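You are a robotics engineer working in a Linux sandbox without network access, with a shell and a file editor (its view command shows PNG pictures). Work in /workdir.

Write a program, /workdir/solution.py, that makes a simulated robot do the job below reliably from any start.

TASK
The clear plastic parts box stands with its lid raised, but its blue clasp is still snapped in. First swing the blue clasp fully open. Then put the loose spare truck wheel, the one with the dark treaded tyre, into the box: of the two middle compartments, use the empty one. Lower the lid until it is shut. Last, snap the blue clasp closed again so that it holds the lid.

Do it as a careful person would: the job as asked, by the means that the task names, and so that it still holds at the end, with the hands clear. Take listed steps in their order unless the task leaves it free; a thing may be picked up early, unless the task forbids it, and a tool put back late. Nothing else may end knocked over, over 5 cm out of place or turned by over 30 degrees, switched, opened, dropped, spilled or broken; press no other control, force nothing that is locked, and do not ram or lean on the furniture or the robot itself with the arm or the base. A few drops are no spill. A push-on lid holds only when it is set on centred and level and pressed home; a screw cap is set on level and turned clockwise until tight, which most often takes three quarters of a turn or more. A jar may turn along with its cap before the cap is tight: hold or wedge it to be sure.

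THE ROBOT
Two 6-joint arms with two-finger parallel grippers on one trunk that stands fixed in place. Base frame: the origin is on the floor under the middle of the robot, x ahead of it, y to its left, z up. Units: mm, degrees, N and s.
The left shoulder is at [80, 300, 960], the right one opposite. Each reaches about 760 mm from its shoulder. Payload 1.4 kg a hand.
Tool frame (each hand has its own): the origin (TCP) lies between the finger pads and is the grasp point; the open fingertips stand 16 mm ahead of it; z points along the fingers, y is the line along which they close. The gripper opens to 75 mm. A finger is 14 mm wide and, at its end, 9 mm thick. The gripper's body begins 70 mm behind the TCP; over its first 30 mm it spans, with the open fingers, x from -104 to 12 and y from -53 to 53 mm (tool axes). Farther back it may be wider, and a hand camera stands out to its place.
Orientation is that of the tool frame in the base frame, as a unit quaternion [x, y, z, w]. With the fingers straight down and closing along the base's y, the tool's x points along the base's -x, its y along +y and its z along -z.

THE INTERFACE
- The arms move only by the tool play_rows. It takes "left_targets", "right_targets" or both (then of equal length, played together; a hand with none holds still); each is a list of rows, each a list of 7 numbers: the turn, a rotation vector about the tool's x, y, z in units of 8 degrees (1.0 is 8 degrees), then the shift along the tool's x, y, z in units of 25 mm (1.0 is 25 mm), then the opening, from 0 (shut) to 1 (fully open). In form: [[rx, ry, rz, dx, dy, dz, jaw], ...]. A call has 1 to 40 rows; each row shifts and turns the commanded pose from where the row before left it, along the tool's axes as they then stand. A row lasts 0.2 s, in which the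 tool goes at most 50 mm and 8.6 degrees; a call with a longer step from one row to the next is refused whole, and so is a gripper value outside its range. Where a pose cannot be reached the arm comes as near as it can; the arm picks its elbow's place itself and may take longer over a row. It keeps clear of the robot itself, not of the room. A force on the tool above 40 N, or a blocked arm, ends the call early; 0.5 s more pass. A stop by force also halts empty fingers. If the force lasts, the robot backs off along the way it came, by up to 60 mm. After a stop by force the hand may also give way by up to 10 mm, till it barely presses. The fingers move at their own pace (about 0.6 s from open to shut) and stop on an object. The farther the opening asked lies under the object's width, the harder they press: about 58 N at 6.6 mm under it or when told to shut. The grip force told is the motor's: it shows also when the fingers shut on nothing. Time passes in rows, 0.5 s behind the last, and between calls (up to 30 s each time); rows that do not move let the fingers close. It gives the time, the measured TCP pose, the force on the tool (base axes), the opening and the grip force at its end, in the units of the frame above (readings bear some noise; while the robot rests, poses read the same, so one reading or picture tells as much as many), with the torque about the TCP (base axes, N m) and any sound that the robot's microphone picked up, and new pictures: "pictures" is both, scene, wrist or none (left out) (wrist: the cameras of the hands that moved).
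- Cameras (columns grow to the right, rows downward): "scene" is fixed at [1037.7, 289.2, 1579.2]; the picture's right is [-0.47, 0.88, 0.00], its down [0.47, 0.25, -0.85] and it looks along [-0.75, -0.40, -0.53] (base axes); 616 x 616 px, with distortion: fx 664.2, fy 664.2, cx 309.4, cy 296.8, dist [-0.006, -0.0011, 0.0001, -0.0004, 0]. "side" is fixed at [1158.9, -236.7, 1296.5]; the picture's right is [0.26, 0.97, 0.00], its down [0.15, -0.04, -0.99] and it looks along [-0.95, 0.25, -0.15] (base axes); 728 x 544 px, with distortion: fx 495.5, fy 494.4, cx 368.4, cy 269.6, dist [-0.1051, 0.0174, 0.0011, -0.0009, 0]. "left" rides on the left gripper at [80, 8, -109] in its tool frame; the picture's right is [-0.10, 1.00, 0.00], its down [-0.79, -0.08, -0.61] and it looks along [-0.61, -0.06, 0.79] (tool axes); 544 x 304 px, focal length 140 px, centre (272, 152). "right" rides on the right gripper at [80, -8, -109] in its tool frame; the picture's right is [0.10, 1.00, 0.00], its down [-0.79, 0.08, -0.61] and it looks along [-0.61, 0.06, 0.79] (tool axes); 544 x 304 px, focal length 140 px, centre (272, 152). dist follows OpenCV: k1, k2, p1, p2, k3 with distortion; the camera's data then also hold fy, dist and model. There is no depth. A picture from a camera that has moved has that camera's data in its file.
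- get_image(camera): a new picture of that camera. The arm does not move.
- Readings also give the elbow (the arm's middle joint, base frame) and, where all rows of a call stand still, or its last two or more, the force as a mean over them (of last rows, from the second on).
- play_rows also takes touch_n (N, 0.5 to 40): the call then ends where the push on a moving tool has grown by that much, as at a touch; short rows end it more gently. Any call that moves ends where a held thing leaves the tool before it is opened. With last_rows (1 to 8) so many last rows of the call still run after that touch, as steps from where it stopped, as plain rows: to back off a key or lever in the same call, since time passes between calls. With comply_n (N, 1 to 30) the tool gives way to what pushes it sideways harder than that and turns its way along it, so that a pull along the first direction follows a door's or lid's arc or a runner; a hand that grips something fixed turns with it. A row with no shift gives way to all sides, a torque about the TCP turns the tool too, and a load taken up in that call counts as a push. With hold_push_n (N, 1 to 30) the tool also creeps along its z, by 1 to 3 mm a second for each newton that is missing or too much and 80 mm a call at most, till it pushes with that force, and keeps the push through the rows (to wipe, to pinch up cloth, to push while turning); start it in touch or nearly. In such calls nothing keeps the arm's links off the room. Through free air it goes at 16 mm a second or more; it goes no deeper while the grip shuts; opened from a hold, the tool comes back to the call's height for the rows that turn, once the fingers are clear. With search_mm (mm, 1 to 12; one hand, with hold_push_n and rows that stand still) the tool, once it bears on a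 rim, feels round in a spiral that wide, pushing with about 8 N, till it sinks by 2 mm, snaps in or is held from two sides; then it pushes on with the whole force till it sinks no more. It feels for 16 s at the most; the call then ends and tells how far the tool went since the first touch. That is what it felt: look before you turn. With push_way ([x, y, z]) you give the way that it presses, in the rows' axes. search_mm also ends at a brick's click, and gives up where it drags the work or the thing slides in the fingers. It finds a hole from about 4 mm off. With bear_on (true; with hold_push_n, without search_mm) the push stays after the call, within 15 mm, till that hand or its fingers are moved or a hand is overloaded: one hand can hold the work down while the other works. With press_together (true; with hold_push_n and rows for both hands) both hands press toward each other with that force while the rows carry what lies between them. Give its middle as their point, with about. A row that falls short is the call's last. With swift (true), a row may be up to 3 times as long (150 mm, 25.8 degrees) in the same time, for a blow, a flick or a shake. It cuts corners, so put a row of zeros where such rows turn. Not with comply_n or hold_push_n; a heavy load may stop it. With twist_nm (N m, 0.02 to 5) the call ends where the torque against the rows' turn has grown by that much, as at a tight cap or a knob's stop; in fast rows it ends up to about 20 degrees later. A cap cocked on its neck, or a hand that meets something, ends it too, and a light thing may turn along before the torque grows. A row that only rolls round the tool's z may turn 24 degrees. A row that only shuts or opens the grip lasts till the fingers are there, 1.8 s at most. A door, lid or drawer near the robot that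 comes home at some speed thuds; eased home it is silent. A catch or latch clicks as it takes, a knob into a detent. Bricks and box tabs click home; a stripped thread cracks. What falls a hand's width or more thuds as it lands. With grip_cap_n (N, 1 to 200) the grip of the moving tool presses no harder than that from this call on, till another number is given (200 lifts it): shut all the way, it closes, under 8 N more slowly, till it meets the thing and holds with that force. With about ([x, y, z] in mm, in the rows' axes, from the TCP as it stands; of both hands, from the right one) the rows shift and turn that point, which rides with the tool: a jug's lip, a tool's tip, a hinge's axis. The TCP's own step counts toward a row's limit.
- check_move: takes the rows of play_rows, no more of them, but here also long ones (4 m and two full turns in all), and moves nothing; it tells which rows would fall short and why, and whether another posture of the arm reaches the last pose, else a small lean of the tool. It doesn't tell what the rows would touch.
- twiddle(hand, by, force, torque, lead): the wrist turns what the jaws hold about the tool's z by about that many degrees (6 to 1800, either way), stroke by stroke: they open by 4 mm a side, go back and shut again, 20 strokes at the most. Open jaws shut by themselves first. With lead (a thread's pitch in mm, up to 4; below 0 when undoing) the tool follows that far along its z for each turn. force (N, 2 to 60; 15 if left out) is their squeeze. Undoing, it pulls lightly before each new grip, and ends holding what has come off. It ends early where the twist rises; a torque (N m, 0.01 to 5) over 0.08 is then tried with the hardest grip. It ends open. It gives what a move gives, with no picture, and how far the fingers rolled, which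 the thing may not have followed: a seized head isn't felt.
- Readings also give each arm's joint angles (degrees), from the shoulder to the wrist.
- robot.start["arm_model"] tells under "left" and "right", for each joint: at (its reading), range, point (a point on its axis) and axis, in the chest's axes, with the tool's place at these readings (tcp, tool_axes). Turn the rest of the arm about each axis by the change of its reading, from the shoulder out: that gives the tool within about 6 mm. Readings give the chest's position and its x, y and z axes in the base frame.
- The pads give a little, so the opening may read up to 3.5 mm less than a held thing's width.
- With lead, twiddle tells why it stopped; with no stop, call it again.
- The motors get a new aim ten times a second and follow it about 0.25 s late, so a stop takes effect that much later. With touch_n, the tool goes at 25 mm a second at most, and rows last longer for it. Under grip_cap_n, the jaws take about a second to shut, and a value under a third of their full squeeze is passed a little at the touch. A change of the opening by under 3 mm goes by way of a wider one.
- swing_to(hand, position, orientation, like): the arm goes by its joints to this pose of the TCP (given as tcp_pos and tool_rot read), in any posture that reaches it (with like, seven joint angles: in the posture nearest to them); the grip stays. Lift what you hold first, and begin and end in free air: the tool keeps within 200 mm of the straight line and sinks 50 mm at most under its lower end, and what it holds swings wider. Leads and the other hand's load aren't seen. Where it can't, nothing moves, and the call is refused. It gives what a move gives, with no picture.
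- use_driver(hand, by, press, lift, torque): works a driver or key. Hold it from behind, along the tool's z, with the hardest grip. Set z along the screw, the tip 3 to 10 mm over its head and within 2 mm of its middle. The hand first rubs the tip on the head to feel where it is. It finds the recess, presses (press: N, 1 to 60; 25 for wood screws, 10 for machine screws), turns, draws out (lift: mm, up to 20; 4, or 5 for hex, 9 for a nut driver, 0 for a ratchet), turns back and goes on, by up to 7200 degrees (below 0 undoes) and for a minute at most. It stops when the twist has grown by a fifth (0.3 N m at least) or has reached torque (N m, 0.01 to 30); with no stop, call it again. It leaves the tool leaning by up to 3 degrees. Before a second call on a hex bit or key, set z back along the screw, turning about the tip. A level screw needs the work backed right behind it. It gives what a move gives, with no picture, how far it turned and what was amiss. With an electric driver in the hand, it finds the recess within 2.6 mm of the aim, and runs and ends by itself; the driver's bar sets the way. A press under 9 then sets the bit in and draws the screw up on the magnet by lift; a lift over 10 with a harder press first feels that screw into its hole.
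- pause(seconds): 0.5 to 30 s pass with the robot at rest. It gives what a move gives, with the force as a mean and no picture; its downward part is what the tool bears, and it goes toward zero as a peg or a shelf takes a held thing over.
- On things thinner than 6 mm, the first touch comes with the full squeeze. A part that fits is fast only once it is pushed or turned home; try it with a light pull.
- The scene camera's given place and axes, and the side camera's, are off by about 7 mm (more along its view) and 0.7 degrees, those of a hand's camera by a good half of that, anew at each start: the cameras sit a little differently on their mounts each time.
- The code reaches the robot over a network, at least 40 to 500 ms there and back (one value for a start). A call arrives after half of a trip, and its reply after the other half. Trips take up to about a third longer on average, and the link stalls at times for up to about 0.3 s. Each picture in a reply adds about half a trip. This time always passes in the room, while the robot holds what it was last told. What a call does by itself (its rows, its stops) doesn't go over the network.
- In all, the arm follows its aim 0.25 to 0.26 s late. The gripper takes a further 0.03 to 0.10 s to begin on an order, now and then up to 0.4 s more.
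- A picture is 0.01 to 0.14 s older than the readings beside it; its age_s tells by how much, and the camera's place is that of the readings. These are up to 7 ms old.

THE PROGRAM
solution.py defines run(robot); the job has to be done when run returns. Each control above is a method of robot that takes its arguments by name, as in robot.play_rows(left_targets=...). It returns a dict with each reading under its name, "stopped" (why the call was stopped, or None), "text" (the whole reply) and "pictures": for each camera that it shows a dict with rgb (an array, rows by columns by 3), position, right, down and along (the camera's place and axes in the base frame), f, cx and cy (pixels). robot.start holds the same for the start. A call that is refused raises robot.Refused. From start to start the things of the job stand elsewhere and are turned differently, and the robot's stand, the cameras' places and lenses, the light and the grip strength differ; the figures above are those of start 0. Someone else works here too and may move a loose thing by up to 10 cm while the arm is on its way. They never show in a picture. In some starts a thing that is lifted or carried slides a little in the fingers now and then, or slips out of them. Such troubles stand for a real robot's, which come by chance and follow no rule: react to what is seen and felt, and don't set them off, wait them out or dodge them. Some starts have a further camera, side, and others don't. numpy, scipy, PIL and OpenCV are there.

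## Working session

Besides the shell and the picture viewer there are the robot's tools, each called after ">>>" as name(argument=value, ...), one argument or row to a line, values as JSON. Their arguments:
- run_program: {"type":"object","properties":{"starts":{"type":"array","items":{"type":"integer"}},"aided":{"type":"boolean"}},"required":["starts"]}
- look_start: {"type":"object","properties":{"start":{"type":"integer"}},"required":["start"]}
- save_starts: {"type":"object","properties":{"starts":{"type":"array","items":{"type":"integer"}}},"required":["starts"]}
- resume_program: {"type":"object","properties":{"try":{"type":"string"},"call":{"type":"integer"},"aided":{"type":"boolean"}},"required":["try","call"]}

Start 0 reads:
time_s: 0.0
left_tcp_pos: [396.5, 303.2, 886.1]
left_tool_rot: [-0.001, 1.0, 0.003, 0.0]
left_contact_force: [0.1, 0.1, -0.3]
left_ft_torque: [0.02, 0.02, 0.01]
left_gripper_width: 75.0
left_gripper_force: 0.0
left_joint angles: [-0.4, 26.6, 0.0, 93.2, 60.2, 90.3, -0.2]
left_elbow: [198.3, 300.7, 1196.6]
right_tcp_pos: [306.1, -297.8, 884.7]
right_tool_rot: [-0.004, 1.0, 0.003, 0.002]
right_contact_force: [-0.2, 0.5, 0.1]
right_ft_torque: [-0.01, 0.0, -0.03]
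right_gripper_width: 74.9
right_gripper_force: 0.0
right_joint angles: [0.3, 7.9, 0.0, 118.3, 53.5, 89.6, -0.3]
right_elbow: [117.6, -300.0, 1223.7]
chest position: [-0.1, -0.1, 960.0]
chest axes: [[1.0, 0.0, 0.0], [0.0, 1.0, 0.0], [0.0, 0.0, 1.0]]
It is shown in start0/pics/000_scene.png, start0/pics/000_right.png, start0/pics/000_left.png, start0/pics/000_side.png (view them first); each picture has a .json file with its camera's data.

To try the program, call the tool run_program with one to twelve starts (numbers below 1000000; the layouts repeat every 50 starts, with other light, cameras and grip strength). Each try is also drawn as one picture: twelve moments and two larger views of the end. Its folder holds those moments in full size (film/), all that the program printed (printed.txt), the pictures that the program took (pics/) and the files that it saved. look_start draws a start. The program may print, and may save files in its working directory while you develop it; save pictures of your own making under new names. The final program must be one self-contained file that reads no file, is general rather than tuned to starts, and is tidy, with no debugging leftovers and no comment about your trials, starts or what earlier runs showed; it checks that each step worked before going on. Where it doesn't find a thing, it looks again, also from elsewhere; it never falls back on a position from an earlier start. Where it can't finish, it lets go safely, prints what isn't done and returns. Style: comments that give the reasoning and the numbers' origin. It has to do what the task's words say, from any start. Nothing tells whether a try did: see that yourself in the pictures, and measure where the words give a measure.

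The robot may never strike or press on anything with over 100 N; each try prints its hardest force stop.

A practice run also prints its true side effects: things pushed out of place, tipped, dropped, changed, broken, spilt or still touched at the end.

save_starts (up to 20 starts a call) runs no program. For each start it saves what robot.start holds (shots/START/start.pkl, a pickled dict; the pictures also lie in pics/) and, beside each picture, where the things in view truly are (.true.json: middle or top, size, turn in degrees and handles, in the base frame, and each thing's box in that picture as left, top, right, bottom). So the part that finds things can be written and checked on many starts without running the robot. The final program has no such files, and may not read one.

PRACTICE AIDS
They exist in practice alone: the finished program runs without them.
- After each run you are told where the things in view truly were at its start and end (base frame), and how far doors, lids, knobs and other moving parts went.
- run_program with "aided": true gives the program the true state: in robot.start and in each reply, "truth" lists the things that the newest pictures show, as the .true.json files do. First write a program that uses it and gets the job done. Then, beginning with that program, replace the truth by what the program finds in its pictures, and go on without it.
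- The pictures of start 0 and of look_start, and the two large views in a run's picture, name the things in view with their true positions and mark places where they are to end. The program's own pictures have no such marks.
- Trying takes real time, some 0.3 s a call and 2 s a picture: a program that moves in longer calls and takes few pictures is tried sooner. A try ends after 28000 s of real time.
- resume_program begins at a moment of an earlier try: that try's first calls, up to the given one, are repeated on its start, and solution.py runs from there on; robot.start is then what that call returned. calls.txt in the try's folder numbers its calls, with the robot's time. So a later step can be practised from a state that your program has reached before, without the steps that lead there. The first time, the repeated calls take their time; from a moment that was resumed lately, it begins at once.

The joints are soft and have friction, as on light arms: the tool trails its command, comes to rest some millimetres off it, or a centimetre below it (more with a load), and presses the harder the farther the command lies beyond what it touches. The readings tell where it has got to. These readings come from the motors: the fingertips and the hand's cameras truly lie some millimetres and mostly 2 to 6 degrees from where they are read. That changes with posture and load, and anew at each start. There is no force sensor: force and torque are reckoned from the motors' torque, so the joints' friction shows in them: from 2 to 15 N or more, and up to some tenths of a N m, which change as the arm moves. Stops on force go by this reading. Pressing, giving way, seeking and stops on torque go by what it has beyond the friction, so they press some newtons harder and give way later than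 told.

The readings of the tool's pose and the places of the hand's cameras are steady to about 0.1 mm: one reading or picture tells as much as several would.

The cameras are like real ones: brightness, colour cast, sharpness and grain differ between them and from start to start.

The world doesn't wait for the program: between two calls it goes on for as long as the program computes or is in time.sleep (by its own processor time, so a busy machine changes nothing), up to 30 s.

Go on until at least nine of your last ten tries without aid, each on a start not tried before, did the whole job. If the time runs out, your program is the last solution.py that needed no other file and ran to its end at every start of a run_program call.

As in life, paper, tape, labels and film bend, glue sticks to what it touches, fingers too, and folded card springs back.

```bash
cd /workdir; ls -laR . | head -60; cat start0/pics/*.json; nproc; free -g; python3 -c "import sys, numpy, scipy, cv2; print(sys.version, numpy.__version__, scipy.__version__, cv2.__version__)"
```

```text
.:
total 16
drwxr-xr-x  4 agent agent 4096 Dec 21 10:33 .
drwxr-xr-x 22 root  root  4096 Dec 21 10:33 ..
drwxr-xr-x  2 agent agent 4096 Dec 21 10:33 pics
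drwxr-xr-x  3 agent agent 4096 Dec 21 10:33 start0

./pics:
total 8
drwxr-xr-x 2 agent agent 4096 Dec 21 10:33 .
drwxr-xr-x 4 agent agent 4096 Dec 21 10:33 ..

./start0:
total 12
drwxr-xr-x 3 agent agent 4096 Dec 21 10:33 .
drwxr-xr-x 4 agent agent 4096 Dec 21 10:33 ..
drwxr-xr-x 2 agent agent 4096 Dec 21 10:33 pics

./start0/pics:
total 1428
drwxr-xr-x 2 agent agent   4096 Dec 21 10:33 .
drwxr-xr-x 3 agent agent   4096 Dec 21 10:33 ..
-rw-r--r-- 1 agent agent    196 Jan  1  1970 000_left.json
-rw-r--r-- 1 agent agent 225515 Jan  1  1970 000_left.png
-rw-r--r-- 1 agent agent    195 Jan  1  1970 000_right.json
-rw-r--r-- 1 agent agent 223150 Jan  1  1970 000_right.png
-rw-r--r-- 1 agent agent    275 Jan  1  1970 000_scene.json
-rw-r--r-- 1 agent agent 497372 Jan  1  1970 000_scene.png
-rw-r--r-- 1 agent agent    276 Jan  1  1970 000_side.json
-rw-r--r-- 1 agent agent 479477 Jan  1  1970 000_side.png
{"position": [316.7, 309.8, 994.9], "right": [0.0955, 0.9954, 0.0051], "down": [0.7873, -0.0786, 0.6115], "along": [0.6092, -0.0544, -0.7912], "f": 140.3, "cx": 272.0, "cy": 152.0, "age_s": 0.019}{"position": [225.6, -306.9, 993.5], "right": [-0.1072, 0.9942, 0.0075], "down": [0.7836, 0.0799, 0.6161], "along": [0.612, 0.0719, -0.7876], "f": 140.3, "cx": 272.0, "cy": 152.0, "age_s": 0.023}{"position": [1037.7, 289.2, 1579.2], "right": [-0.473, 0.8811, 0.0], "down": [0.4664, 0.2504, -0.8484], "along": [-0.7475, -0.4013, -0.5294], "f": 664.2, "cx": 309.4, "cy": 296.8, "fy": 664.2, "dist": [-0.006, -0.0011, 0.0001, -0.0004, 0], "model": "radial", "age_s": 0.038}{"position": [1158.9, -236.7, 1296.5], "right": [0.2574, 0.9663, 0.0], "down": [0.1481, -0.0395, -0.9882], "along": [-0.9549, 0.2543, -0.1533], "f": 495.5, "cx": 368.4, "cy": 269.6, "fy": 494.4, "dist": [-0.1051, 0.0174, 0.0011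, -0.0009, 0], "model": "radial", "age_s": 0.058}2
               total        used        free      shared  buff/cache   available
Mem:               3           0           3           0           0           3
Swap:              0           0           0
3.13.15 (main, Aug  5 2026, 12:25:43) [GCC 15.3.0] 2.3.5 1.16.1 4.12.0
```

View /workdir/start0/pics/000_scene.png

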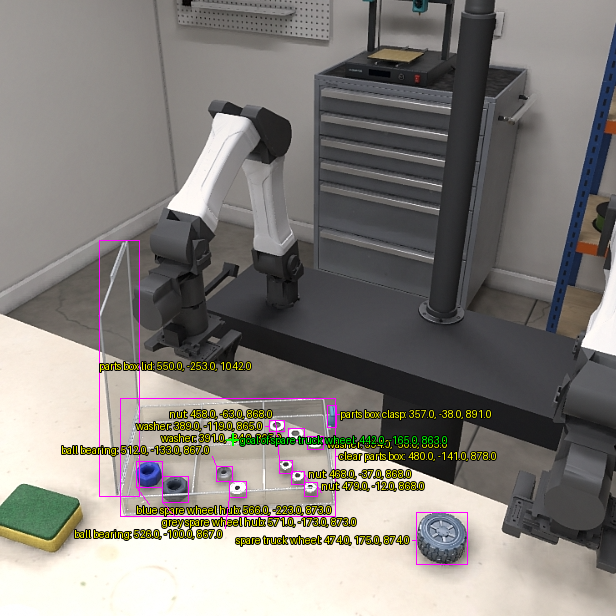

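View /workdir/start0/pics/000_right.png

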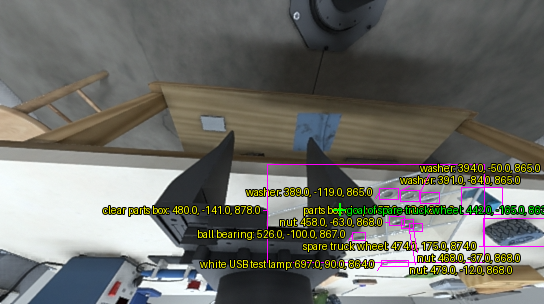

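View /workdir/start0/pics/000_left.png

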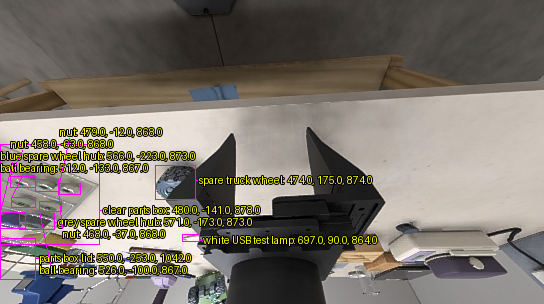

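View /workdir/start0/pics/000_side.png

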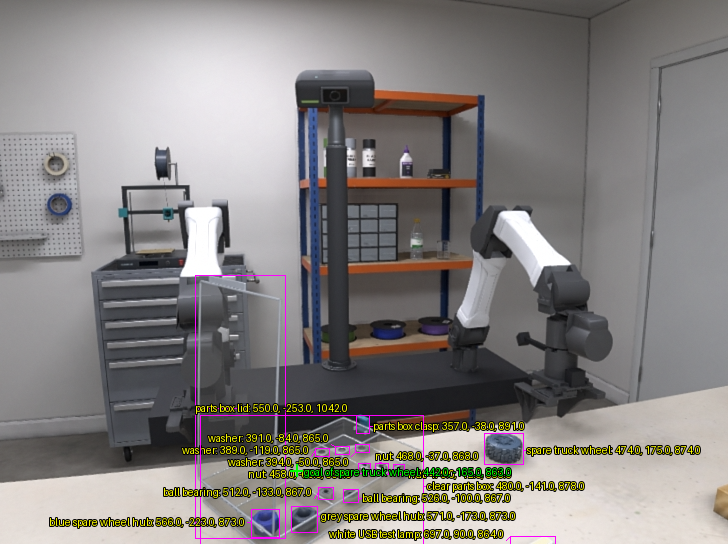

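>>> save_starts(
  starts=[0,1,2,3,4,5,6,7,8,9,10,11,12,13,14,15,16,17,18,19],
)

```text
shots/0: start.pkl, pics/000_scene.true.json, pics/000_right.true.json, pics/000_left.true.json, pics/000_side.true.json
shots/1: start.pkl, pics/000_scene.true.json, pics/000_right.true.json, pics/000_left.true.json, pics/000_side.true.json
shots/2: start.pkl, pics/000_scene.true.json, pics/000_right.true.json, pics/000_left.true.json, pics/000_side.true.json
shots/3: start.pkl, pics/000_scene.true.json, pics/000_right.true.json, pics/000_left.true.json, pics/000_side.true.json
shots/4: start.pkl, pics/000_scene.true.json, pics/000_right.true.json, pics/000_left.true.json, pics/000_side.true.json
shots/5: start.pkl, pics/000_scene.true.json, pics/000_right.true.json, pics/000_left.true.json, pics/000_side.true.json
shots/6: start.pkl, pics/000_scene.true.json, pics/000_right.true.json, pics/000_left.true.json, pics/000_side.true.json
shots/7: start.pkl, pics/000_scene.true.json, pics/000_right.true.json, pics/000_left.true.json, pics/000_side.true.json
shots/8: start.pkl, pics/000_scene.true.json, pics/000_right.true.json, pics/000_left.true.json, pics/000_side.true.json
shots/9: start.pkl, pics/000_scene.true.json, pics/000_right.true.json, pics/000_left.true.json, pics/000_side.true.json
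shots/10: start.pkl, pics/000_scene.true.json, pics/000_right.true.json, pics/000_left.true.json, pics/000_side.true.json
shots/11: start.pkl, pics/000_scene.true.json, pics/000_right.true.json, pics/000_left.true.json, pics/000_side.true.json
shots/12: start.pkl, pics/000_scene.true.json, pics/000_right.true.json, pics/000_left.true.json, pics/000_side.true.json
shots/13: start.pkl, pics/000_scene.true.json, pics/000_right.true.json, pics/000_left.true.json, pics/000_side.true.json
shots/14: start.pkl, pics/000_scene.true.json, pics/000_right.true.json, pics/000_left.true.json, pics/000_side.true.json
shots/15: start.pkl, pics/000_scene.true.json, pics/000_right.true.json, pics/000_left.true.json, pics/000_side.true.json
shots/16: start.pkl, pics/000_scene.true.json, pics/000_right.true.json, pics/000_left.true.json, pics/000_side.true.json
shots/17: start.pkl, pics/000_scene.true.json, pics/000_right.true.json, pics/000_left.true.json, pics/000_side.true.json
shots/18: start.pkl, pics/000_scene.true.json, pics/000_right.true.json, pics/000_left.true.json, pics/000_side.true.json
shots/19: start.pkl, pics/000_scene.true.json, pics/000_right.true.json, pics/000_left.true.json, pics/000_side.true.json
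```

>>> look_start(
  start=1,
)

```text
time_s: 0.0
left_tcp_pos: [398.0, 300.7, 886.1]
left_tool_rot: [0.002, 1.0, 0.003, 0.004]
left_contact_force: [0.2, 1.4, 0.0]
left_ft_torque: [0.03, -0.01, -0.01]
left_gripper_width: 75.1
left_gripper_force: 0.2
left_joint angles: [0.0, 26.6, 0.0, 93.2, 59.9, 90.3, -0.2]
left_elbow: [198.0, 299.2, 1195.3]
right_tcp_pos: [397.9, -302.3, 884.6]
right_tool_rot: [-0.001, 1.0, -0.003, 0.002]
right_contact_force: [-0.2, 0.4, 0.1]
right_ft_torque: [-0.02, 0.01, 0.01]
right_gripper_width: 75.1
right_gripper_force: 0.1
right_joint angles: [-0.2, 26.8, 0.0, 93.3, 59.7, 90.4, -0.3]
right_elbow: [199.1, -300.8, 1195.3]
chest position: [-0.1, 0.0, 960.0]
chest axes: [[1.0, 0.0, 0.0], [0.0, 1.0, 0.0], [0.0, 0.0, 1.0]]
pictures: runs/002_start1/pics/000_scene.png, runs/002_start1/pics/000_right.png, runs/002_start1/pics/000_left.png, runs/002_start1/pics/000_side.png
```

```bash
cd /workdir; ls shots/0 shots/0/pics; cat shots/0/pics/000_scene.true.json; echo; python3 -c "
import pickle,pprint
s=pickle.load(open('shots/0/start.pkl','rb'))
for k,v in s.items():
    if k=='pictures':
        for c,p in v.items(): print(c,{a:(b if a!='rgb' else b.shape) for a,b in p.items()})
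    else: print(k); pprint.pprint(v,width=160,compact=True)
"
```

```text
shots/0:
pics
start.pkl

shots/0/pics:
000_left.json
000_left.png
000_left.true.json
000_right.json
000_right.png
000_right.true.json
000_scene.json
000_scene.png
000_scene.true.json
000_side.json
000_side.png
000_side.true.json
{"time_s": 0.0, "things": [{"name": "parts box clasp", "centre": [357.0, -38.0, 891.0], "moves": "turns", "axis": [-0.85, -0.53, 0.0], "pivot": [360.0, -43.0, 882.0], "now": 0.0, "shut_open": [0.0, 70.0], "box": [327, 405, 336, 427]}, {"name": "spare truck wheel", "centre": [474.0, 175.0, 874.0], "size": [61.0, 61.0, 27.0], "yaw": -32.0, "tilt": 0, "foot_top_z": [860.0, 887.0], "box": [416, 512, 467, 564]}, {"name": "middle right compartment", "top": [442.0, -165.0, 863.0], "size": [80.0, 86.0], "yaw": -148.0}, {"name": "parts box lid", "centre": [550.0, -253.0, 1042.0], "handles": [[543.0, -242.0, 1188.0]], "moves": "turns", "axis": [0.85, 0.53, 0.0], "pivot": [556.0, -263.0, 897.0], "now": 85.0, "shut_open": [0.0, 105.0], "box": [99, 240, 139, 496]}, {"name": "washer", "centre": [389.0, -119.0, 865.0], "size": [24.0, 24.0, 3.0], "yaw": -147.0, "tilt": 0, "foot_top_z": [864.0, 867.0], "box": [269, 420, 284, 431]}, {"name": "washer", "centre": [391.0, -84.0, 865.0], "size": [24.0, 24.0, 3.0], "yaw": -147.0, "tilt": 0, "foot_top_z": [864.0, 867.0], "box": [288, 428, 304, 440]}, {"name": "clear parts box", "centre": [480.0, -141.0, 878.0], "size": [180.0, 285.0, 36.0], "yaw": -148.0, "tilt": 0, "foot_top_z": [860.0, 896.0], "box": [120, 398, 335, 516]}, {"name": "washer", "centre": [394.0, -50.0, 865.0], "size": [24.0, 24.0, 3.0], "yaw": -147.0, "tilt": 0, "foot_top_z": [864.0, 867.0], "box": [307, 436, 323, 449]}, {"name": "ball bearing", "centre": [512.0, -133.0, 867.0], "size":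 [22.0, 22.0, 7.0], "yaw": -147.0, "tilt": 0, "foot_top_z": [864.0, 871.0], "box": [216, 466, 232, 481]}, {"name": "blue spare wheel hub", "centre": [566.0, -223.0, 873.0], "size": [33.0, 33.0, 18.0], "yaw": -127.0, "tilt": 0, "foot_top_z": [864.0, 882.0], "box": [136, 461, 162, 487]}, {"name": "nut", "centre": [458.0, -63.0, 868.0], "size": [19.0, 16.0, 8.0], "yaw": -97.0, "tilt": 0, "foot_top_z": [864.0, 872.0], "box": [279, 460, 292, 473]}, {"name": "grey spare wheel hub", "centre": [571.0, -173.0, 873.0], "size": [33.0, 33.0, 18.0], "yaw": -147.0, "tilt": 0, "foot_top_z": [864.0, 882.0], "box": [162, 476, 188, 502]}, {"name": "ball bearing", "centre": [526.0, -100.0, 867.0], "size": [22.0, 22.0, 7.0], "yaw": -147.0, "tilt": 0, "foot_top_z": [864.0, 871.0], "box": [229, 481, 246, 497]}, {"name": "nut", "centre": [468.0, -37.0, 868.0], "size": [19.0, 16.0, 8.0], "yaw": -122.0, "tilt": 0, "foot_top_z": [864.0, 872.0], "box": [291, 471, 304, 484]}, {"name": "nut", "centre": [479.0, -12.0, 868.0], "size": [19.0, 16.0, 8.0], "yaw": -147.0, "tilt": 0, "foot_top_z": [864.0, 872.0], "box": [304, 482, 317, 496]}, {"name": "white USB test lamp", "centre": [697.0, 90.0, 864.0], "size": [64.0, 17.0, 8.0], "yaw": 105.0, "tilt": 0, "foot_top_z": [860.0, 868.0]}]}
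stopped
None
text
('time_s: 0.0\n'
 'left_tcp_pos: [396.5, 303.2, 886.1]\n'
 'left_tool_rot: [-0.001, 1.0, 0.003, 0.0]\n'
 'left_contact_force: [0.1, 0.1, -0.3]\n'
 'left_ft_torque: [0.02, 0.02, 0.01]\n'
 'left_gripper_width: 75.0\n'
 'left_gripper_force: 0.0\n'
 'left_joint angles: [-0.4, 26.6, 0.0, 93.2, 60.2, 90.3, -0.2]\n'
 'left_elbow: [198.3, 300.7, 1196.6]\n'
 'right_tcp_pos: [306.1, -297.8, 884.7]\n'
 'right_tool_rot: [-0.004, 1.0, 0.003, 0.002]\n'
 'right_contact_force: [-0.2, 0.5, 0.1]\n'
 'right_ft_torque: [-0.01, 0.0, -0.03]\n'
 'right_gripper_width: 74.9\n'
 'right_gripper_force: 0.0\n'
 'right_joint angles: [0.3, 7.9, 0.0, 118.3, 53.5, 89.6, -0.3]\n'
 'right_elbow: [117.6, -300.0, 1223.7]\n'
 'chest position: [-0.1, -0.1, 960.0]\n'
 'chest axes: [[1.0, 0.0, 0.0], [0.0, 1.0, 0.0], [0.0, 0.0, 1.0]]')
time_s
0.0
left_tcp_pos
[396.5, 303.2, 886.1]
left_tool_rot
[-0.001, 1.0, 0.003, 0.0]
left_contact_force
[0.1, 0.1, -0.3]
left_ft_torque
[0.02, 0.02, 0.01]
left_gripper_width
75.0
left_gripper_force
0.0
left_joint angles
[-0.4, 26.6, 0.0, 93.2, 60.2, 90.3, -0.2]
left_elbow
[198.3, 300.7, 1196.6]
right_tcp_pos
[306.1, -297.8, 884.7]
right_tool_rot
[-0.004, 1.0, 0.003, 0.002]
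right_contact_force
[-0.2, 0.5, 0.1]
right_ft_torque
[-0.01, 0.0, -0.03]
right_gripper_width
74.9
right_gripper_force
0.0
right_joint angles
[0.3, 7.9, 0.0, 118.3, 53.5, 89.6, -0.3]
right_elbow
[117.6, -300.0, 1223.7]
chest position
[-0.1, -0.1, 960.0]
chest axes
[[1.0, 0.0, 0.0], [0.0, 1.0, 0.0], [0.0, 0.0, 1.0]]
scene {'position': array([1037.7,  289.2, 1579.2]), 'right': array([-0.473 ,  0.8811,  0.    ]), 'down': array([ 0.4664,  0.2504, -0.8484]), 'along': array([-0.7475, -0.4013, -0.5294]), 'f': 664.2, 'cx': 309.4, 'cy': 296.8, 'fy': 664.2, 'dist': array([-0.006 , -0.0011,  0.0001, -0.0004,  0.    ]), 'model': 'radial', 'age_s': 0.038, 'rgb': (616, 616, 3)}
right {'position': array([ 225.6, -306.9,  993.5]), 'right': array([-0.1072,  0.9942,  0.0075]), 'down': array([0.7836, 0.0799, 0.6161]), 'along': array([ 0.612 ,  0.0719, -0.7876]), 'f': 140.3, 'cx': 272.0, 'cy': 152.0, 'age_s': 0.023, 'rgb': (304, 544, 3)}
left {'position': array([316.7, 309.8, 994.9]), 'right': array([0.0955, 0.9954, 0.0051]), 'down': array([ 0.7873, -0.0786,  0.6115]), 'along': array([ 0.6092, -0.0544, -0.7912]), 'f': 140.3, 'cx': 272.0, 'cy': 152.0, 'age_s': 0.019, 'rgb': (304, 544, 3)}
side {'position': array([1158.9, -236.7, 1296.5]), 'right': array([0.2574, 0.9663, 0.    ]), 'down': array([ 0.1481, -0.0395, -0.9882]), 'along': array([-0.9549,  0.2543, -0.1533]), 'f': 495.5, 'cx': 368.4, 'cy': 269.6, 'fy': 494.4, 'dist': array([-0.1051,  0.0174,  0.0011, -0.0009,  0.    ]), 'model': 'radial', 'age_s': 0.058, 'rgb': (544, 728, 3)}
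arm_model
{'left': {'at': [-0.35, 26.6, 0.0, 93.21, 60.22, 90.28, -0.25],
          'axis': [[0.0, 0.0, -1.0], [-0.0061, 1.0, 0.0], [0.0, 0.0, 0.0], [-0.0061, 1.0, 0.0], [-0.0061, 1.0, 0.0], [1.0, 0.0061, -0.0006],
                   [0.0007, -0.0049, 1.0]],
          'point': [[60.0, 300.0, -40.9], [80.0, 300.1, 0.0], [80.0, 300.1, 0.0], [198.2, 300.8, 236.1], [440.6, 302.3, 166.3], [480.1, 302.6, 92.3],
                    [440.5, 302.5, 57.0]],
          'range': [[-148.0, 173.0], [-88.0, 118.0], [0.0, 0.0], [2.0, 175.0], [-88.0, 88.0], [2.0, 178.0], [-118.0, 118.0]],
          'slides': [False, False, False, False, False, False, False],
          'tcp': [396.5, 303.1, -74.0],
          'tool_axes': [[-1.0, -0.0018, 0.0006], [-0.0018, 1.0, 0.0049], [-0.0007, 0.0049, -1.0]]},
 'right': {'at': [0.27, 7.87, 0.0, 118.35, 53.54, 89.58, -0.25],
           'axis': [[0.0, 0.0, 1.0], [-0.0048, 1.0, 0.0], [0.0, 0.0, 0.0], [-0.0048, 1.0, 0.0], [-0.0048, 1.0, 0.0], [-1.0, -0.0048, -0.0041],
                    [0.0041, 0.0074, -1.0]],
           'point': [[60.0, -300.0, -40.9], [80.0, -299.9, 0.0], [80.0, -299.9, 0.0], [116.2, -299.7, 261.5], [349.3, -298.6, 165.1], [389.1, -298.4, 91.3],
                     [349.7, -298.4, 55.9]],
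           'range': [[-148.0, 173.0], [-88.0, 118.0], [0.0, 0.0], [2.0, 175.0], [-88.0, 88.0], [2.0, 178.0], [-118.0, 118.0]],
           'slides': [False, False, False, False, False, False, False],
           'tcp': [306.2, -297.8, -75.3],
           'tool_axes': [[-1.0, -0.0092, -0.0041], [-0.0092, 0.9999, 0.0074], [0.0041, 0.0074, -1.0]]}}
```

View /workdir/runs/002_start1/pics/000_scene.png

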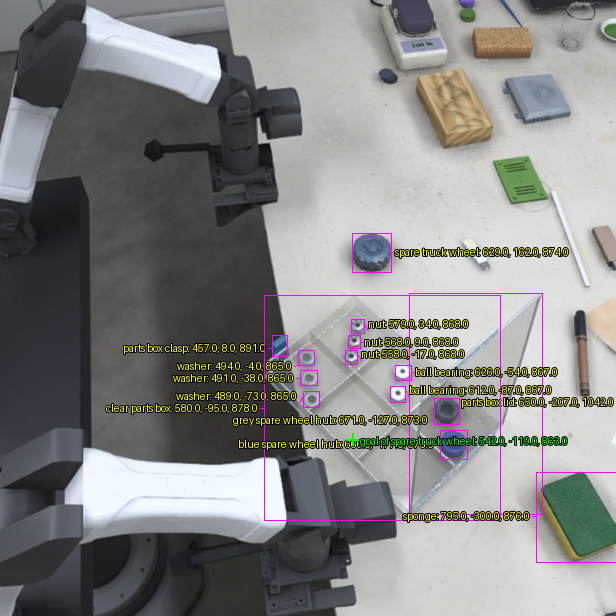

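>>> save_starts(
  starts=[20,21,22,23,24,25,26,27,28,29,30,31,32,33,34,35,36,37,38,39],
)

```text
shots/20: start.pkl, pics/000_scene.true.json, pics/000_right.true.json, pics/000_left.true.json, pics/000_side.true.json
shots/21: start.pkl, pics/000_scene.true.json, pics/000_right.true.json, pics/000_left.true.json, pics/000_side.true.json
shots/22: start.pkl, pics/000_scene.true.json, pics/000_right.true.json, pics/000_left.true.json, pics/000_side.true.json
shots/23: start.pkl, pics/000_scene.true.json, pics/000_right.true.json, pics/000_left.true.json, pics/000_side.true.json
shots/24: start.pkl, pics/000_scene.true.json, pics/000_right.true.json, pics/000_left.true.json, pics/000_side.true.json
shots/25: start.pkl, pics/000_scene.true.json, pics/000_right.true.json, pics/000_left.true.json, pics/000_side.true.json
shots/26: start.pkl, pics/000_scene.true.json, pics/000_right.true.json, pics/000_left.true.json, pics/000_side.true.json
shots/27: start.pkl, pics/000_scene.true.json, pics/000_right.true.json, pics/000_left.true.json, pics/000_side.true.json
shots/28: start.pkl, pics/000_scene.true.json, pics/000_right.true.json, pics/000_left.true.json, pics/000_side.true.json
shots/29: start.pkl, pics/000_scene.true.json, pics/000_right.true.json, pics/000_left.true.json, pics/000_side.true.json
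shots/30: start.pkl, pics/000_scene.true.json, pics/000_right.true.json, pics/000_left.true.json, pics/000_side.true.json
shots/31: start.pkl, pics/000_scene.true.json, pics/000_right.true.json, pics/000_left.true.json, pics/000_side.true.json
shots/32: start.pkl, pics/000_scene.true.json, pics/000_right.true.json, pics/000_left.true.json, pics/000_side.true.json
shots/33: start.pkl, pics/000_scene.true.json, pics/000_right.true.json, pics/000_left.true.json, pics/000_side.true.json
shots/34: start.pkl, pics/000_scene.true.json, pics/000_right.true.json, pics/000_left.true.json, pics/000_side.true.json
shots/35: start.pkl, pics/000_scene.true.json, pics/000_right.true.json, pics/000_left.true.json, pics/000_side.true.json
shots/36: start.pkl, pics/000_scene.true.json, pics/000_right.true.json, pics/000_left.true.json, pics/000_side.true.json
shots/37: start.pkl, pics/000_scene.true.json, pics/000_right.true.json, pics/000_left.true.json, pics/000_side.true.json
shots/38: start.pkl, pics/000_scene.true.json, pics/000_right.true.json, pics/000_left.true.json, pics/000_side.true.json
shots/39: start.pkl, pics/000_scene.true.json, pics/000_right.true.json, pics/000_left.true.json, pics/000_side.true.json
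```

```bash
cd /workdir; mkdir -p tmp; cat > tools_ov.py <<'E'
import pickle,json,numpy as np,cv2,glob,os
ids=sorted(int(os.path.basename(d)) for d in glob.glob('shots/*'))
for i in ids:
    s=pickle.load(open(f'shots/{i}/start.pkl','rb'))
    T={}
    for f in glob.glob(f'shots/{i}/pics/*.true.json'):
        for t in json.load(open(f))['things']: T.setdefault(t['name'],t)
    b=T.get('clear parts box');w=T.get('spare truck wheel');c=T.get('parts box clasp');l=T.get('parts box lid')
    comp=[t for n,t in T.items() if 'compartment' in n]
    p=s['pictures']['scene']
    print(i,'box',b['centre'],b['size'],b['yaw'],'wheel',w and w['centre'],w and w['size'],'lid',l['now'],comp[0]['name'][:12],'cam',p['position'].round(),round(p['f']),p['rgb'].shape[:2],'side' in s['pictures'],s['left_tcp_pos'],s['right_tcp_pos'])
for k in range(0,len(ids),12):
    ims=[]
    for i in ids[k:k+12]:
        s=pickle.load(open(f'shots/{i}/start.pkl','rb'))
        im=cv2.resize(s['pictures']['scene']['rgb'][:,:,::-1],(480,480),interpolation=cv2.INTER_AREA)
        cv2.putText(im,str(i),(5,25),0,1,(0,0,255),2); ims.append(im)
    while len(ims)<12: ims.append(ims[0]*0)
    cv2.imwrite(f'tmp/ov{k//12}.png',np.vstack([np.hstack(ims[r*4:r*4+4]) for r in range(3)]))
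E
python3 tools_ov.py
```

```text
0 box [480.0, -141.0, 878.0] [180.0, 285.0, 36.0] -148.0 wheel [474.0, 175.0, 874.0] [61.0, 61.0, 27.0] lid 85.0 middle right cam [1038.  289. 1579.] 664 (616, 616) True [396.5, 303.2, 886.1] [306.1, -297.8, 884.7]
1 box [580.0, -95.0, 878.0] [180.0, 285.0, 36.0] -148.0 wheel [629.0, 162.0, 874.0] [61.0, 61.0, 27.0] lid 85.0 middle right cam [ 411. -529. 1811.] 739 (616, 616) True [398.0, 300.7, 886.1] [397.9, -302.3, 884.6]
2 box [580.0, -33.0, 878.0] [180.0, 285.0, 36.0] -148.0 wheel [626.0, 257.0, 874.0] [61.0, 61.0, 27.0] lid 85.0 middle right cam [1126.   -5. 1671.] 734 (616, 616) True [395.4, 300.2, 885.9] [398.7, -299.9, 884.7]
3 box [580.0, -80.0, 878.0] [180.0, 285.0, 36.0] -148.0 wheel [671.0, 255.0, 874.0] [61.0, 61.0, 27.0] lid 85.0 middle right cam [1111.  257. 1668.] 591 (616, 616) True [393.3, 302.5, 888.3] [395.8, -299.4, 884.6]
4 box [514.0, 0.0, 878.0] [180.0, 285.0, 36.0] -148.0 wheel [483.0, 369.0, 874.0] [61.0, 61.0, 27.0] lid 85.0 middle right cam [ 999.  640. 2039.] 840 (616, 616) True [396.4, 303.2, 885.6] [397.3, -303.2, 885.1]
5 box [582.0, 50.0, 878.0] [180.0, 285.0, 36.0] -148.0 wheel [552.0, 386.0, 874.0] [61.0, 61.0, 27.0] lid 85.0 middle right cam [ 327. -663. 1674.] 587 (616, 616) True [397.7, 302.8, 885.5] [399.5, -303.2, 884.8]
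6 box [480.0, -115.0, 878.0] [180.0, 285.0, 36.0] -148.0 wheel [618.0, 142.0, 874.0] [61.0, 61.0, 27.0] lid 85.0 middle right cam [ 165.  462. 1828.] 556 (616, 616) True [396.0, 297.1, 892.5] [305.2, -298.0, 884.5]
7 box [530.0, -81.0, 878.0] [180.0, 285.0, 36.0] -148.0 wheel [599.0, 260.0, 874.0] [61.0, 61.0, 27.0] lid 85.0 middle right cam [1160.   39. 1564.] 671 (616, 616) True [397.3, 302.4, 885.4] [398.0, -303.1, 884.4]
8 box [576.0, -50.0, 878.0] [180.0, 285.0, 36.0] -148.0 wheel [519.0, 243.0, 874.0] [61.0, 61.0, 27.0] lid 85.0 middle right cam [ 405. -515. 1821.] 748 (616, 616) True [395.3, 303.5, 885.1] [397.8, -301.3, 884.5]
9 box [580.0, -150.0, 878.0] [180.0, 285.0, 36.0] -148.0 wheel [671.0, 103.0, 874.0] [61.0, 61.0, 27.0] lid 85.0 middle right cam [1032.  180. 1776.] 644 (616, 616) True [398.2, 301.4, 885.4] [398.1, -300.4, 884.5]
10 box [530.0, -121.0, 878.0] [180.0, 285.0, 36.0] -148.0 wheel [585.0, 260.0, 874.0] [61.0, 61.0, 27.0] lid 85.0 middle right cam [ 953. -199. 1775.] 682 (616, 616) True [396.4, 300.0, 886.8] [306.4, -300.0, 884.6]
11 box [530.0, -159.0, 878.0] [180.0, 285.0, 36.0] -148.0 wheel [623.0, 80.0, 874.0] [61.0, 61.0, 27.0] lid 85.0 middle right cam [ 112.  518. 1784.] 546 (616, 616) True [399.8, 300.6, 885.6] [306.9, -300.3, 884.8]
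12 box [530.0, -51.0, 878.0] [180.0, 285.0, 36.0] -148.0 wheel [532.0, 216.0, 874.0] [61.0, 61.0, 27.0] lid 85.0 middle right cam [ 926.  232. 1749.] 655 (616, 616) True [397.9, 300.4, 885.2] [396.8, -302.8, 884.3]
13 box [530.0, 70.0, 878.0] [180.0, 285.0, 36.0] -148.0 wheel [638.0, 414.0, 874.0] [61.0, 61.0, 27.0] lid 85.0 middle right cam [ 195. -624. 1725.] 620 (616, 616) True [398.3, 300.1, 885.8] [397.8, -298.4, 884.7]
14 box [530.0, 45.0, 878.0] [180.0, 285.0, 36.0] -148.0 wheel [493.0, 411.0, 874.0] [61.0, 61.0, 27.0] lid 85.0 middle right cam [ 792.  768. 2117.] 805 (616, 616) True [397.5, 301.9, 885.2] [396.2, -298.5, 884.2]
15 box [480.0, -47.0, 878.0] [180.0, 285.0, 36.0] -148.0 wheel [538.0, 189.0, 874.0] [61.0, 61.0, 27.0] lid 85.0 middle right cam [ 729.  588. 1624.] 587 (616, 616) True [399.4, 304.1, 885.4] [397.6, -302.9, 885.1]
16 box [530.0, -195.0, 878.0] [180.0, 285.0, 36.0] -148.0 wheel [516.0, 51.0, 874.0] [61.0, 61.0, 27.0] lid 85.0 middle right cam [ -23.  848. 1982.] 759 (616, 616) True [396.9, 303.3, 886.7] [398.5, -299.6, 885.7]
17 box [580.0, -52.0, 878.0] [180.0, 285.0, 36.0] -148.0 wheel [692.0, 197.0, 874.0] [61.0, 61.0, 27.0] lid 85.0 middle right cam [ 218.  809. 2003.] 756 (616, 616) True [397.9, 303.0, 885.2] [399.1, -303.0, 886.9]
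18 box [530.0, -44.0, 878.0] [180.0, 285.0, 36.0] -148.0 wheel [470.0, 260.0, 874.0] [61.0, 61.0, 27.0] lid 85.0 middle right cam [ 360. -506. 1829.] 774 (616, 616) True [398.7, 303.1, 885.0] [397.8, -302.9, 884.3]
19 box [580.0, 11.0, 878.0] [180.0, 285.0, 36.0] -148.0 wheel [652.0, 320.0, 874.0] [61.0, 61.0, 27.0] lid 85.0 middle right cam [ 248.  523. 1869.] 656 (616, 616) True [396.9, 301.0, 885.1] [397.5, -303.0, 884.4]
20 box [530.0, -174.0, 878.0] [180.0, 285.0, 36.0] -148.0 wheel [482.0, 104.0, 874.0] [61.0, 61.0, 27.0] lid 85.0 middle right cam [1055.  216. 1693.] 719 (616, 616) True [398.5, 297.0, 885.2] [305.7, -301.3, 884.3]
21 box [480.0, -155.0, 878.0] [180.0, 285.0, 36.0] -148.0 wheel [456.0, 77.0, 874.0] [61.0, 61.0, 27.0] lid 85.0 middle right cam [-115. -301. 1852.] 797 (616, 616) True [397.7, 299.3, 885.2] [305.8, -297.6, 884.5]
22 box [580.0, -56.0, 878.0] [180.0, 285.0, 36.0] -148.0 wheel [538.0, 197.0, 874.0] [61.0, 61.0, 27.0] lid 85.0 middle right cam [1442.  181. 1757.] 840 (616, 616) True [393.7, 301.3, 889.2] [396.2, -301.8, 884.1]
23 box [480.0, -128.0, 878.0] [180.0, 285.0, 36.0] -148.0 wheel [436.0, 127.0, 874.0] [61.0, 61.0, 27.0] lid 85.0 middle right cam [ 874.  327. 1742.] 716 (616, 616) True [399.6, 299.9, 885.4] [305.1, -298.1, 884.4]
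24 box [480.0, -163.0, 878.0] [180.0, 285.0, 36.0] -148.0 wheel [413.0, 87.0, 874.0] [61.0, 61.0, 27.0] lid 85.0 middle right cam [ 872.  352. 1758.] 719 (616, 616) True [398.0, 299.7, 884.4] [304.7, -300.2, 884.1]
25 box [530.0, -173.0, 878.0] [180.0, 285.0, 36.0] -148.0 wheel [567.0, 162.0, 874.0] [61.0, 61.0, 27.0] lid 85.0 middle right cam [1019. -111. 1766.] 721 (616, 616) True [396.8, 300.1, 885.6] [302.6, -300.4, 884.6]
26 box [530.0, -163.0, 878.0] [180.0, 285.0, 36.0] -148.0 wheel [499.0, 141.0, 874.0] [61.0, 61.0, 27.0] lid 85.0 middle right cam [ 831.  582. 1649.] 665 (616, 616) True [399.8, 301.4, 885.5] [306.3, -298.0, 884.4]
27 box [530.0, -135.0, 878.0] [180.0, 285.0, 36.0] -148.0 wheel [651.0, 172.0, 874.0] [61.0, 61.0, 27.0] lid 85.0 middle right cam [1398.  -86. 1862.] 840 (616, 616) True [397.8, 297.7, 885.4] [306.3, -301.8, 884.4]
28 box [480.0, -147.0, 878.0] [180.0, 285.0, 36.0] -148.0 wheel [423.0, 209.0, 874.0] [61.0, 61.0, 27.0] lid 85.0 middle right cam [ 716. -454. 1795.] 801 (616, 616) True [397.7, 300.2, 885.1] [305.1, -298.9, 884.1]
29 box [530.0, 88.0, 878.0] [180.0, 285.0, 36.0] -148.0 wheel [533.0, 359.0, 874.0] [61.0, 61.0, 27.0] lid 85.0 middle right cam [1087.  264. 1655.] 704 (616, 616) True [397.8, 300.6, 885.9] [397.2, -298.3, 884.2]
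30 box [530.0, -97.0, 878.0] [180.0, 285.0, 36.0] -148.0 wheel [559.0, 168.0, 874.0] [61.0, 61.0, 27.0] lid 84.6 middle right cam [ 616.  599. 1714.] 603 (616, 616) True [396.8, 302.8, 886.6] [397.6, -298.2, 886.0]
31 box [530.0, 28.0, 878.0] [180.0, 285.0, 36.0] -148.0 wheel [533.0, 401.0, 874.0] [61.0, 61.0, 27.0] lid 85.0 middle right cam [ 896. -121. 1878.] 677 (616, 616) True [396.9, 300.3, 884.8] [395.1, -302.1, 884.1]
32 box [580.0, -72.0, 878.0] [180.0, 285.0, 36.0] -148.0 wheel [629.0, 262.0, 874.0] [61.0, 61.0, 27.0] lid 85.0 middle right cam [1093.  353. 1597.] 592 (616, 616) True [396.7, 303.0, 885.3] [396.7, -302.9, 884.1]
33 box [580.0, -47.0, 878.0] [180.0, 285.0, 36.0] -148.0 wheel [602.0, 282.0, 874.0] [61.0, 61.0, 27.0] lid 85.0 middle right cam [ 923.  386. 1762.] 591 (616, 616) True [397.1, 299.8, 886.0] [399.3, -301.0, 884.8]
34 box [583.0, -50.0, 878.0] [180.0, 285.0, 36.0] -148.0 wheel [528.0, 257.0, 874.0] [61.0, 61.0, 27.0] lid 85.0 middle right cam [ 225. -576. 1732.] 648 (616, 616) True [397.9, 303.5, 885.1] [396.8, -300.1, 884.3]
35 box [530.0, -189.0, 878.0] [180.0, 285.0, 36.0] -148.0 wheel [574.0, 68.0, 874.0] [61.0, 61.0, 27.0] lid 85.0 middle right cam [1220.  664. 1804.] 840 (616, 616) True [393.8, 300.4, 891.3] [397.9, -301.6, 885.6]
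36 box [580.0, -169.0, 878.0] [180.0, 285.0, 36.0] -148.0 wheel [524.0, 177.0, 874.0] [61.0, 61.0, 27.0] lid 85.0 middle right cam [ 989.  430. 1694.] 651 (616, 616) True [397.3, 299.4, 884.9] [393.4, -299.0, 884.8]
37 box [530.0, -88.0, 878.0] [180.0, 285.0, 36.0] -148.0 wheel [513.0, 294.0, 874.0] [61.0, 61.0, 27.0] lid 85.0 middle right cam [ 791.  481. 1748.] 562 (616, 616) True [393.3, 300.9, 890.2] [397.8, -299.8, 884.7]
38 box [530.0, -84.0, 878.0] [180.0, 285.0, 36.0] -148.0 wheel [582.0, 259.0, 874.0] [61.0, 61.0, 27.0] lid 85.0 middle right cam [  87. -774. 2040.] 840 (616, 616) True [397.6, 302.9, 885.6] [398.0, -299.8, 884.6]
39 box [530.0, -58.0, 878.0] [180.0, 285.0, 36.0] -148.0 wheel [521.0, 301.0, 874.0] [61.0, 61.0, 27.0] lid 85.0 middle right cam [ 801.  562. 1685.] 563 (616, 616) True [397.9, 299.9, 885.1] [398.0, -302.8, 884.5]
```

>>> save_starts(
  starts=[40,41,42,43,44,45,46,47,48,49],
)

```text
shots/40: start.pkl, pics/000_scene.true.json, pics/000_right.true.json, pics/000_left.true.json, pics/000_side.true.json
shots/41: start.pkl, pics/000_scene.true.json, pics/000_right.true.json, pics/000_left.true.json, pics/000_side.true.json
shots/42: start.pkl, pics/000_scene.true.json, pics/000_right.true.json, pics/000_left.true.json, pics/000_side.true.json
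shots/43: start.pkl, pics/000_scene.true.json, pics/000_right.true.json, pics/000_left.true.json, pics/000_side.true.json
shots/44: start.pkl, pics/000_scene.true.json, pics/000_right.true.json, pics/000_left.true.json, pics/000_side.true.json
shots/45: start.pkl, pics/000_scene.true.json, pics/000_right.true.json, pics/000_left.true.json, pics/000_side.true.json
shots/46: start.pkl, pics/000_scene.true.json, pics/000_right.true.json, pics/000_left.true.json, pics/000_side.true.json
shots/47: start.pkl, pics/000_scene.true.json, pics/000_right.true.json, pics/000_left.true.json, pics/000_side.true.json
shots/48: start.pkl, pics/000_scene.true.json, pics/000_right.true.json, pics/000_left.true.json, pics/000_side.true.json
shots/49: start.pkl, pics/000_scene.true.json, pics/000_right.true.json, pics/000_left.true.json, pics/000_side.true.json
```

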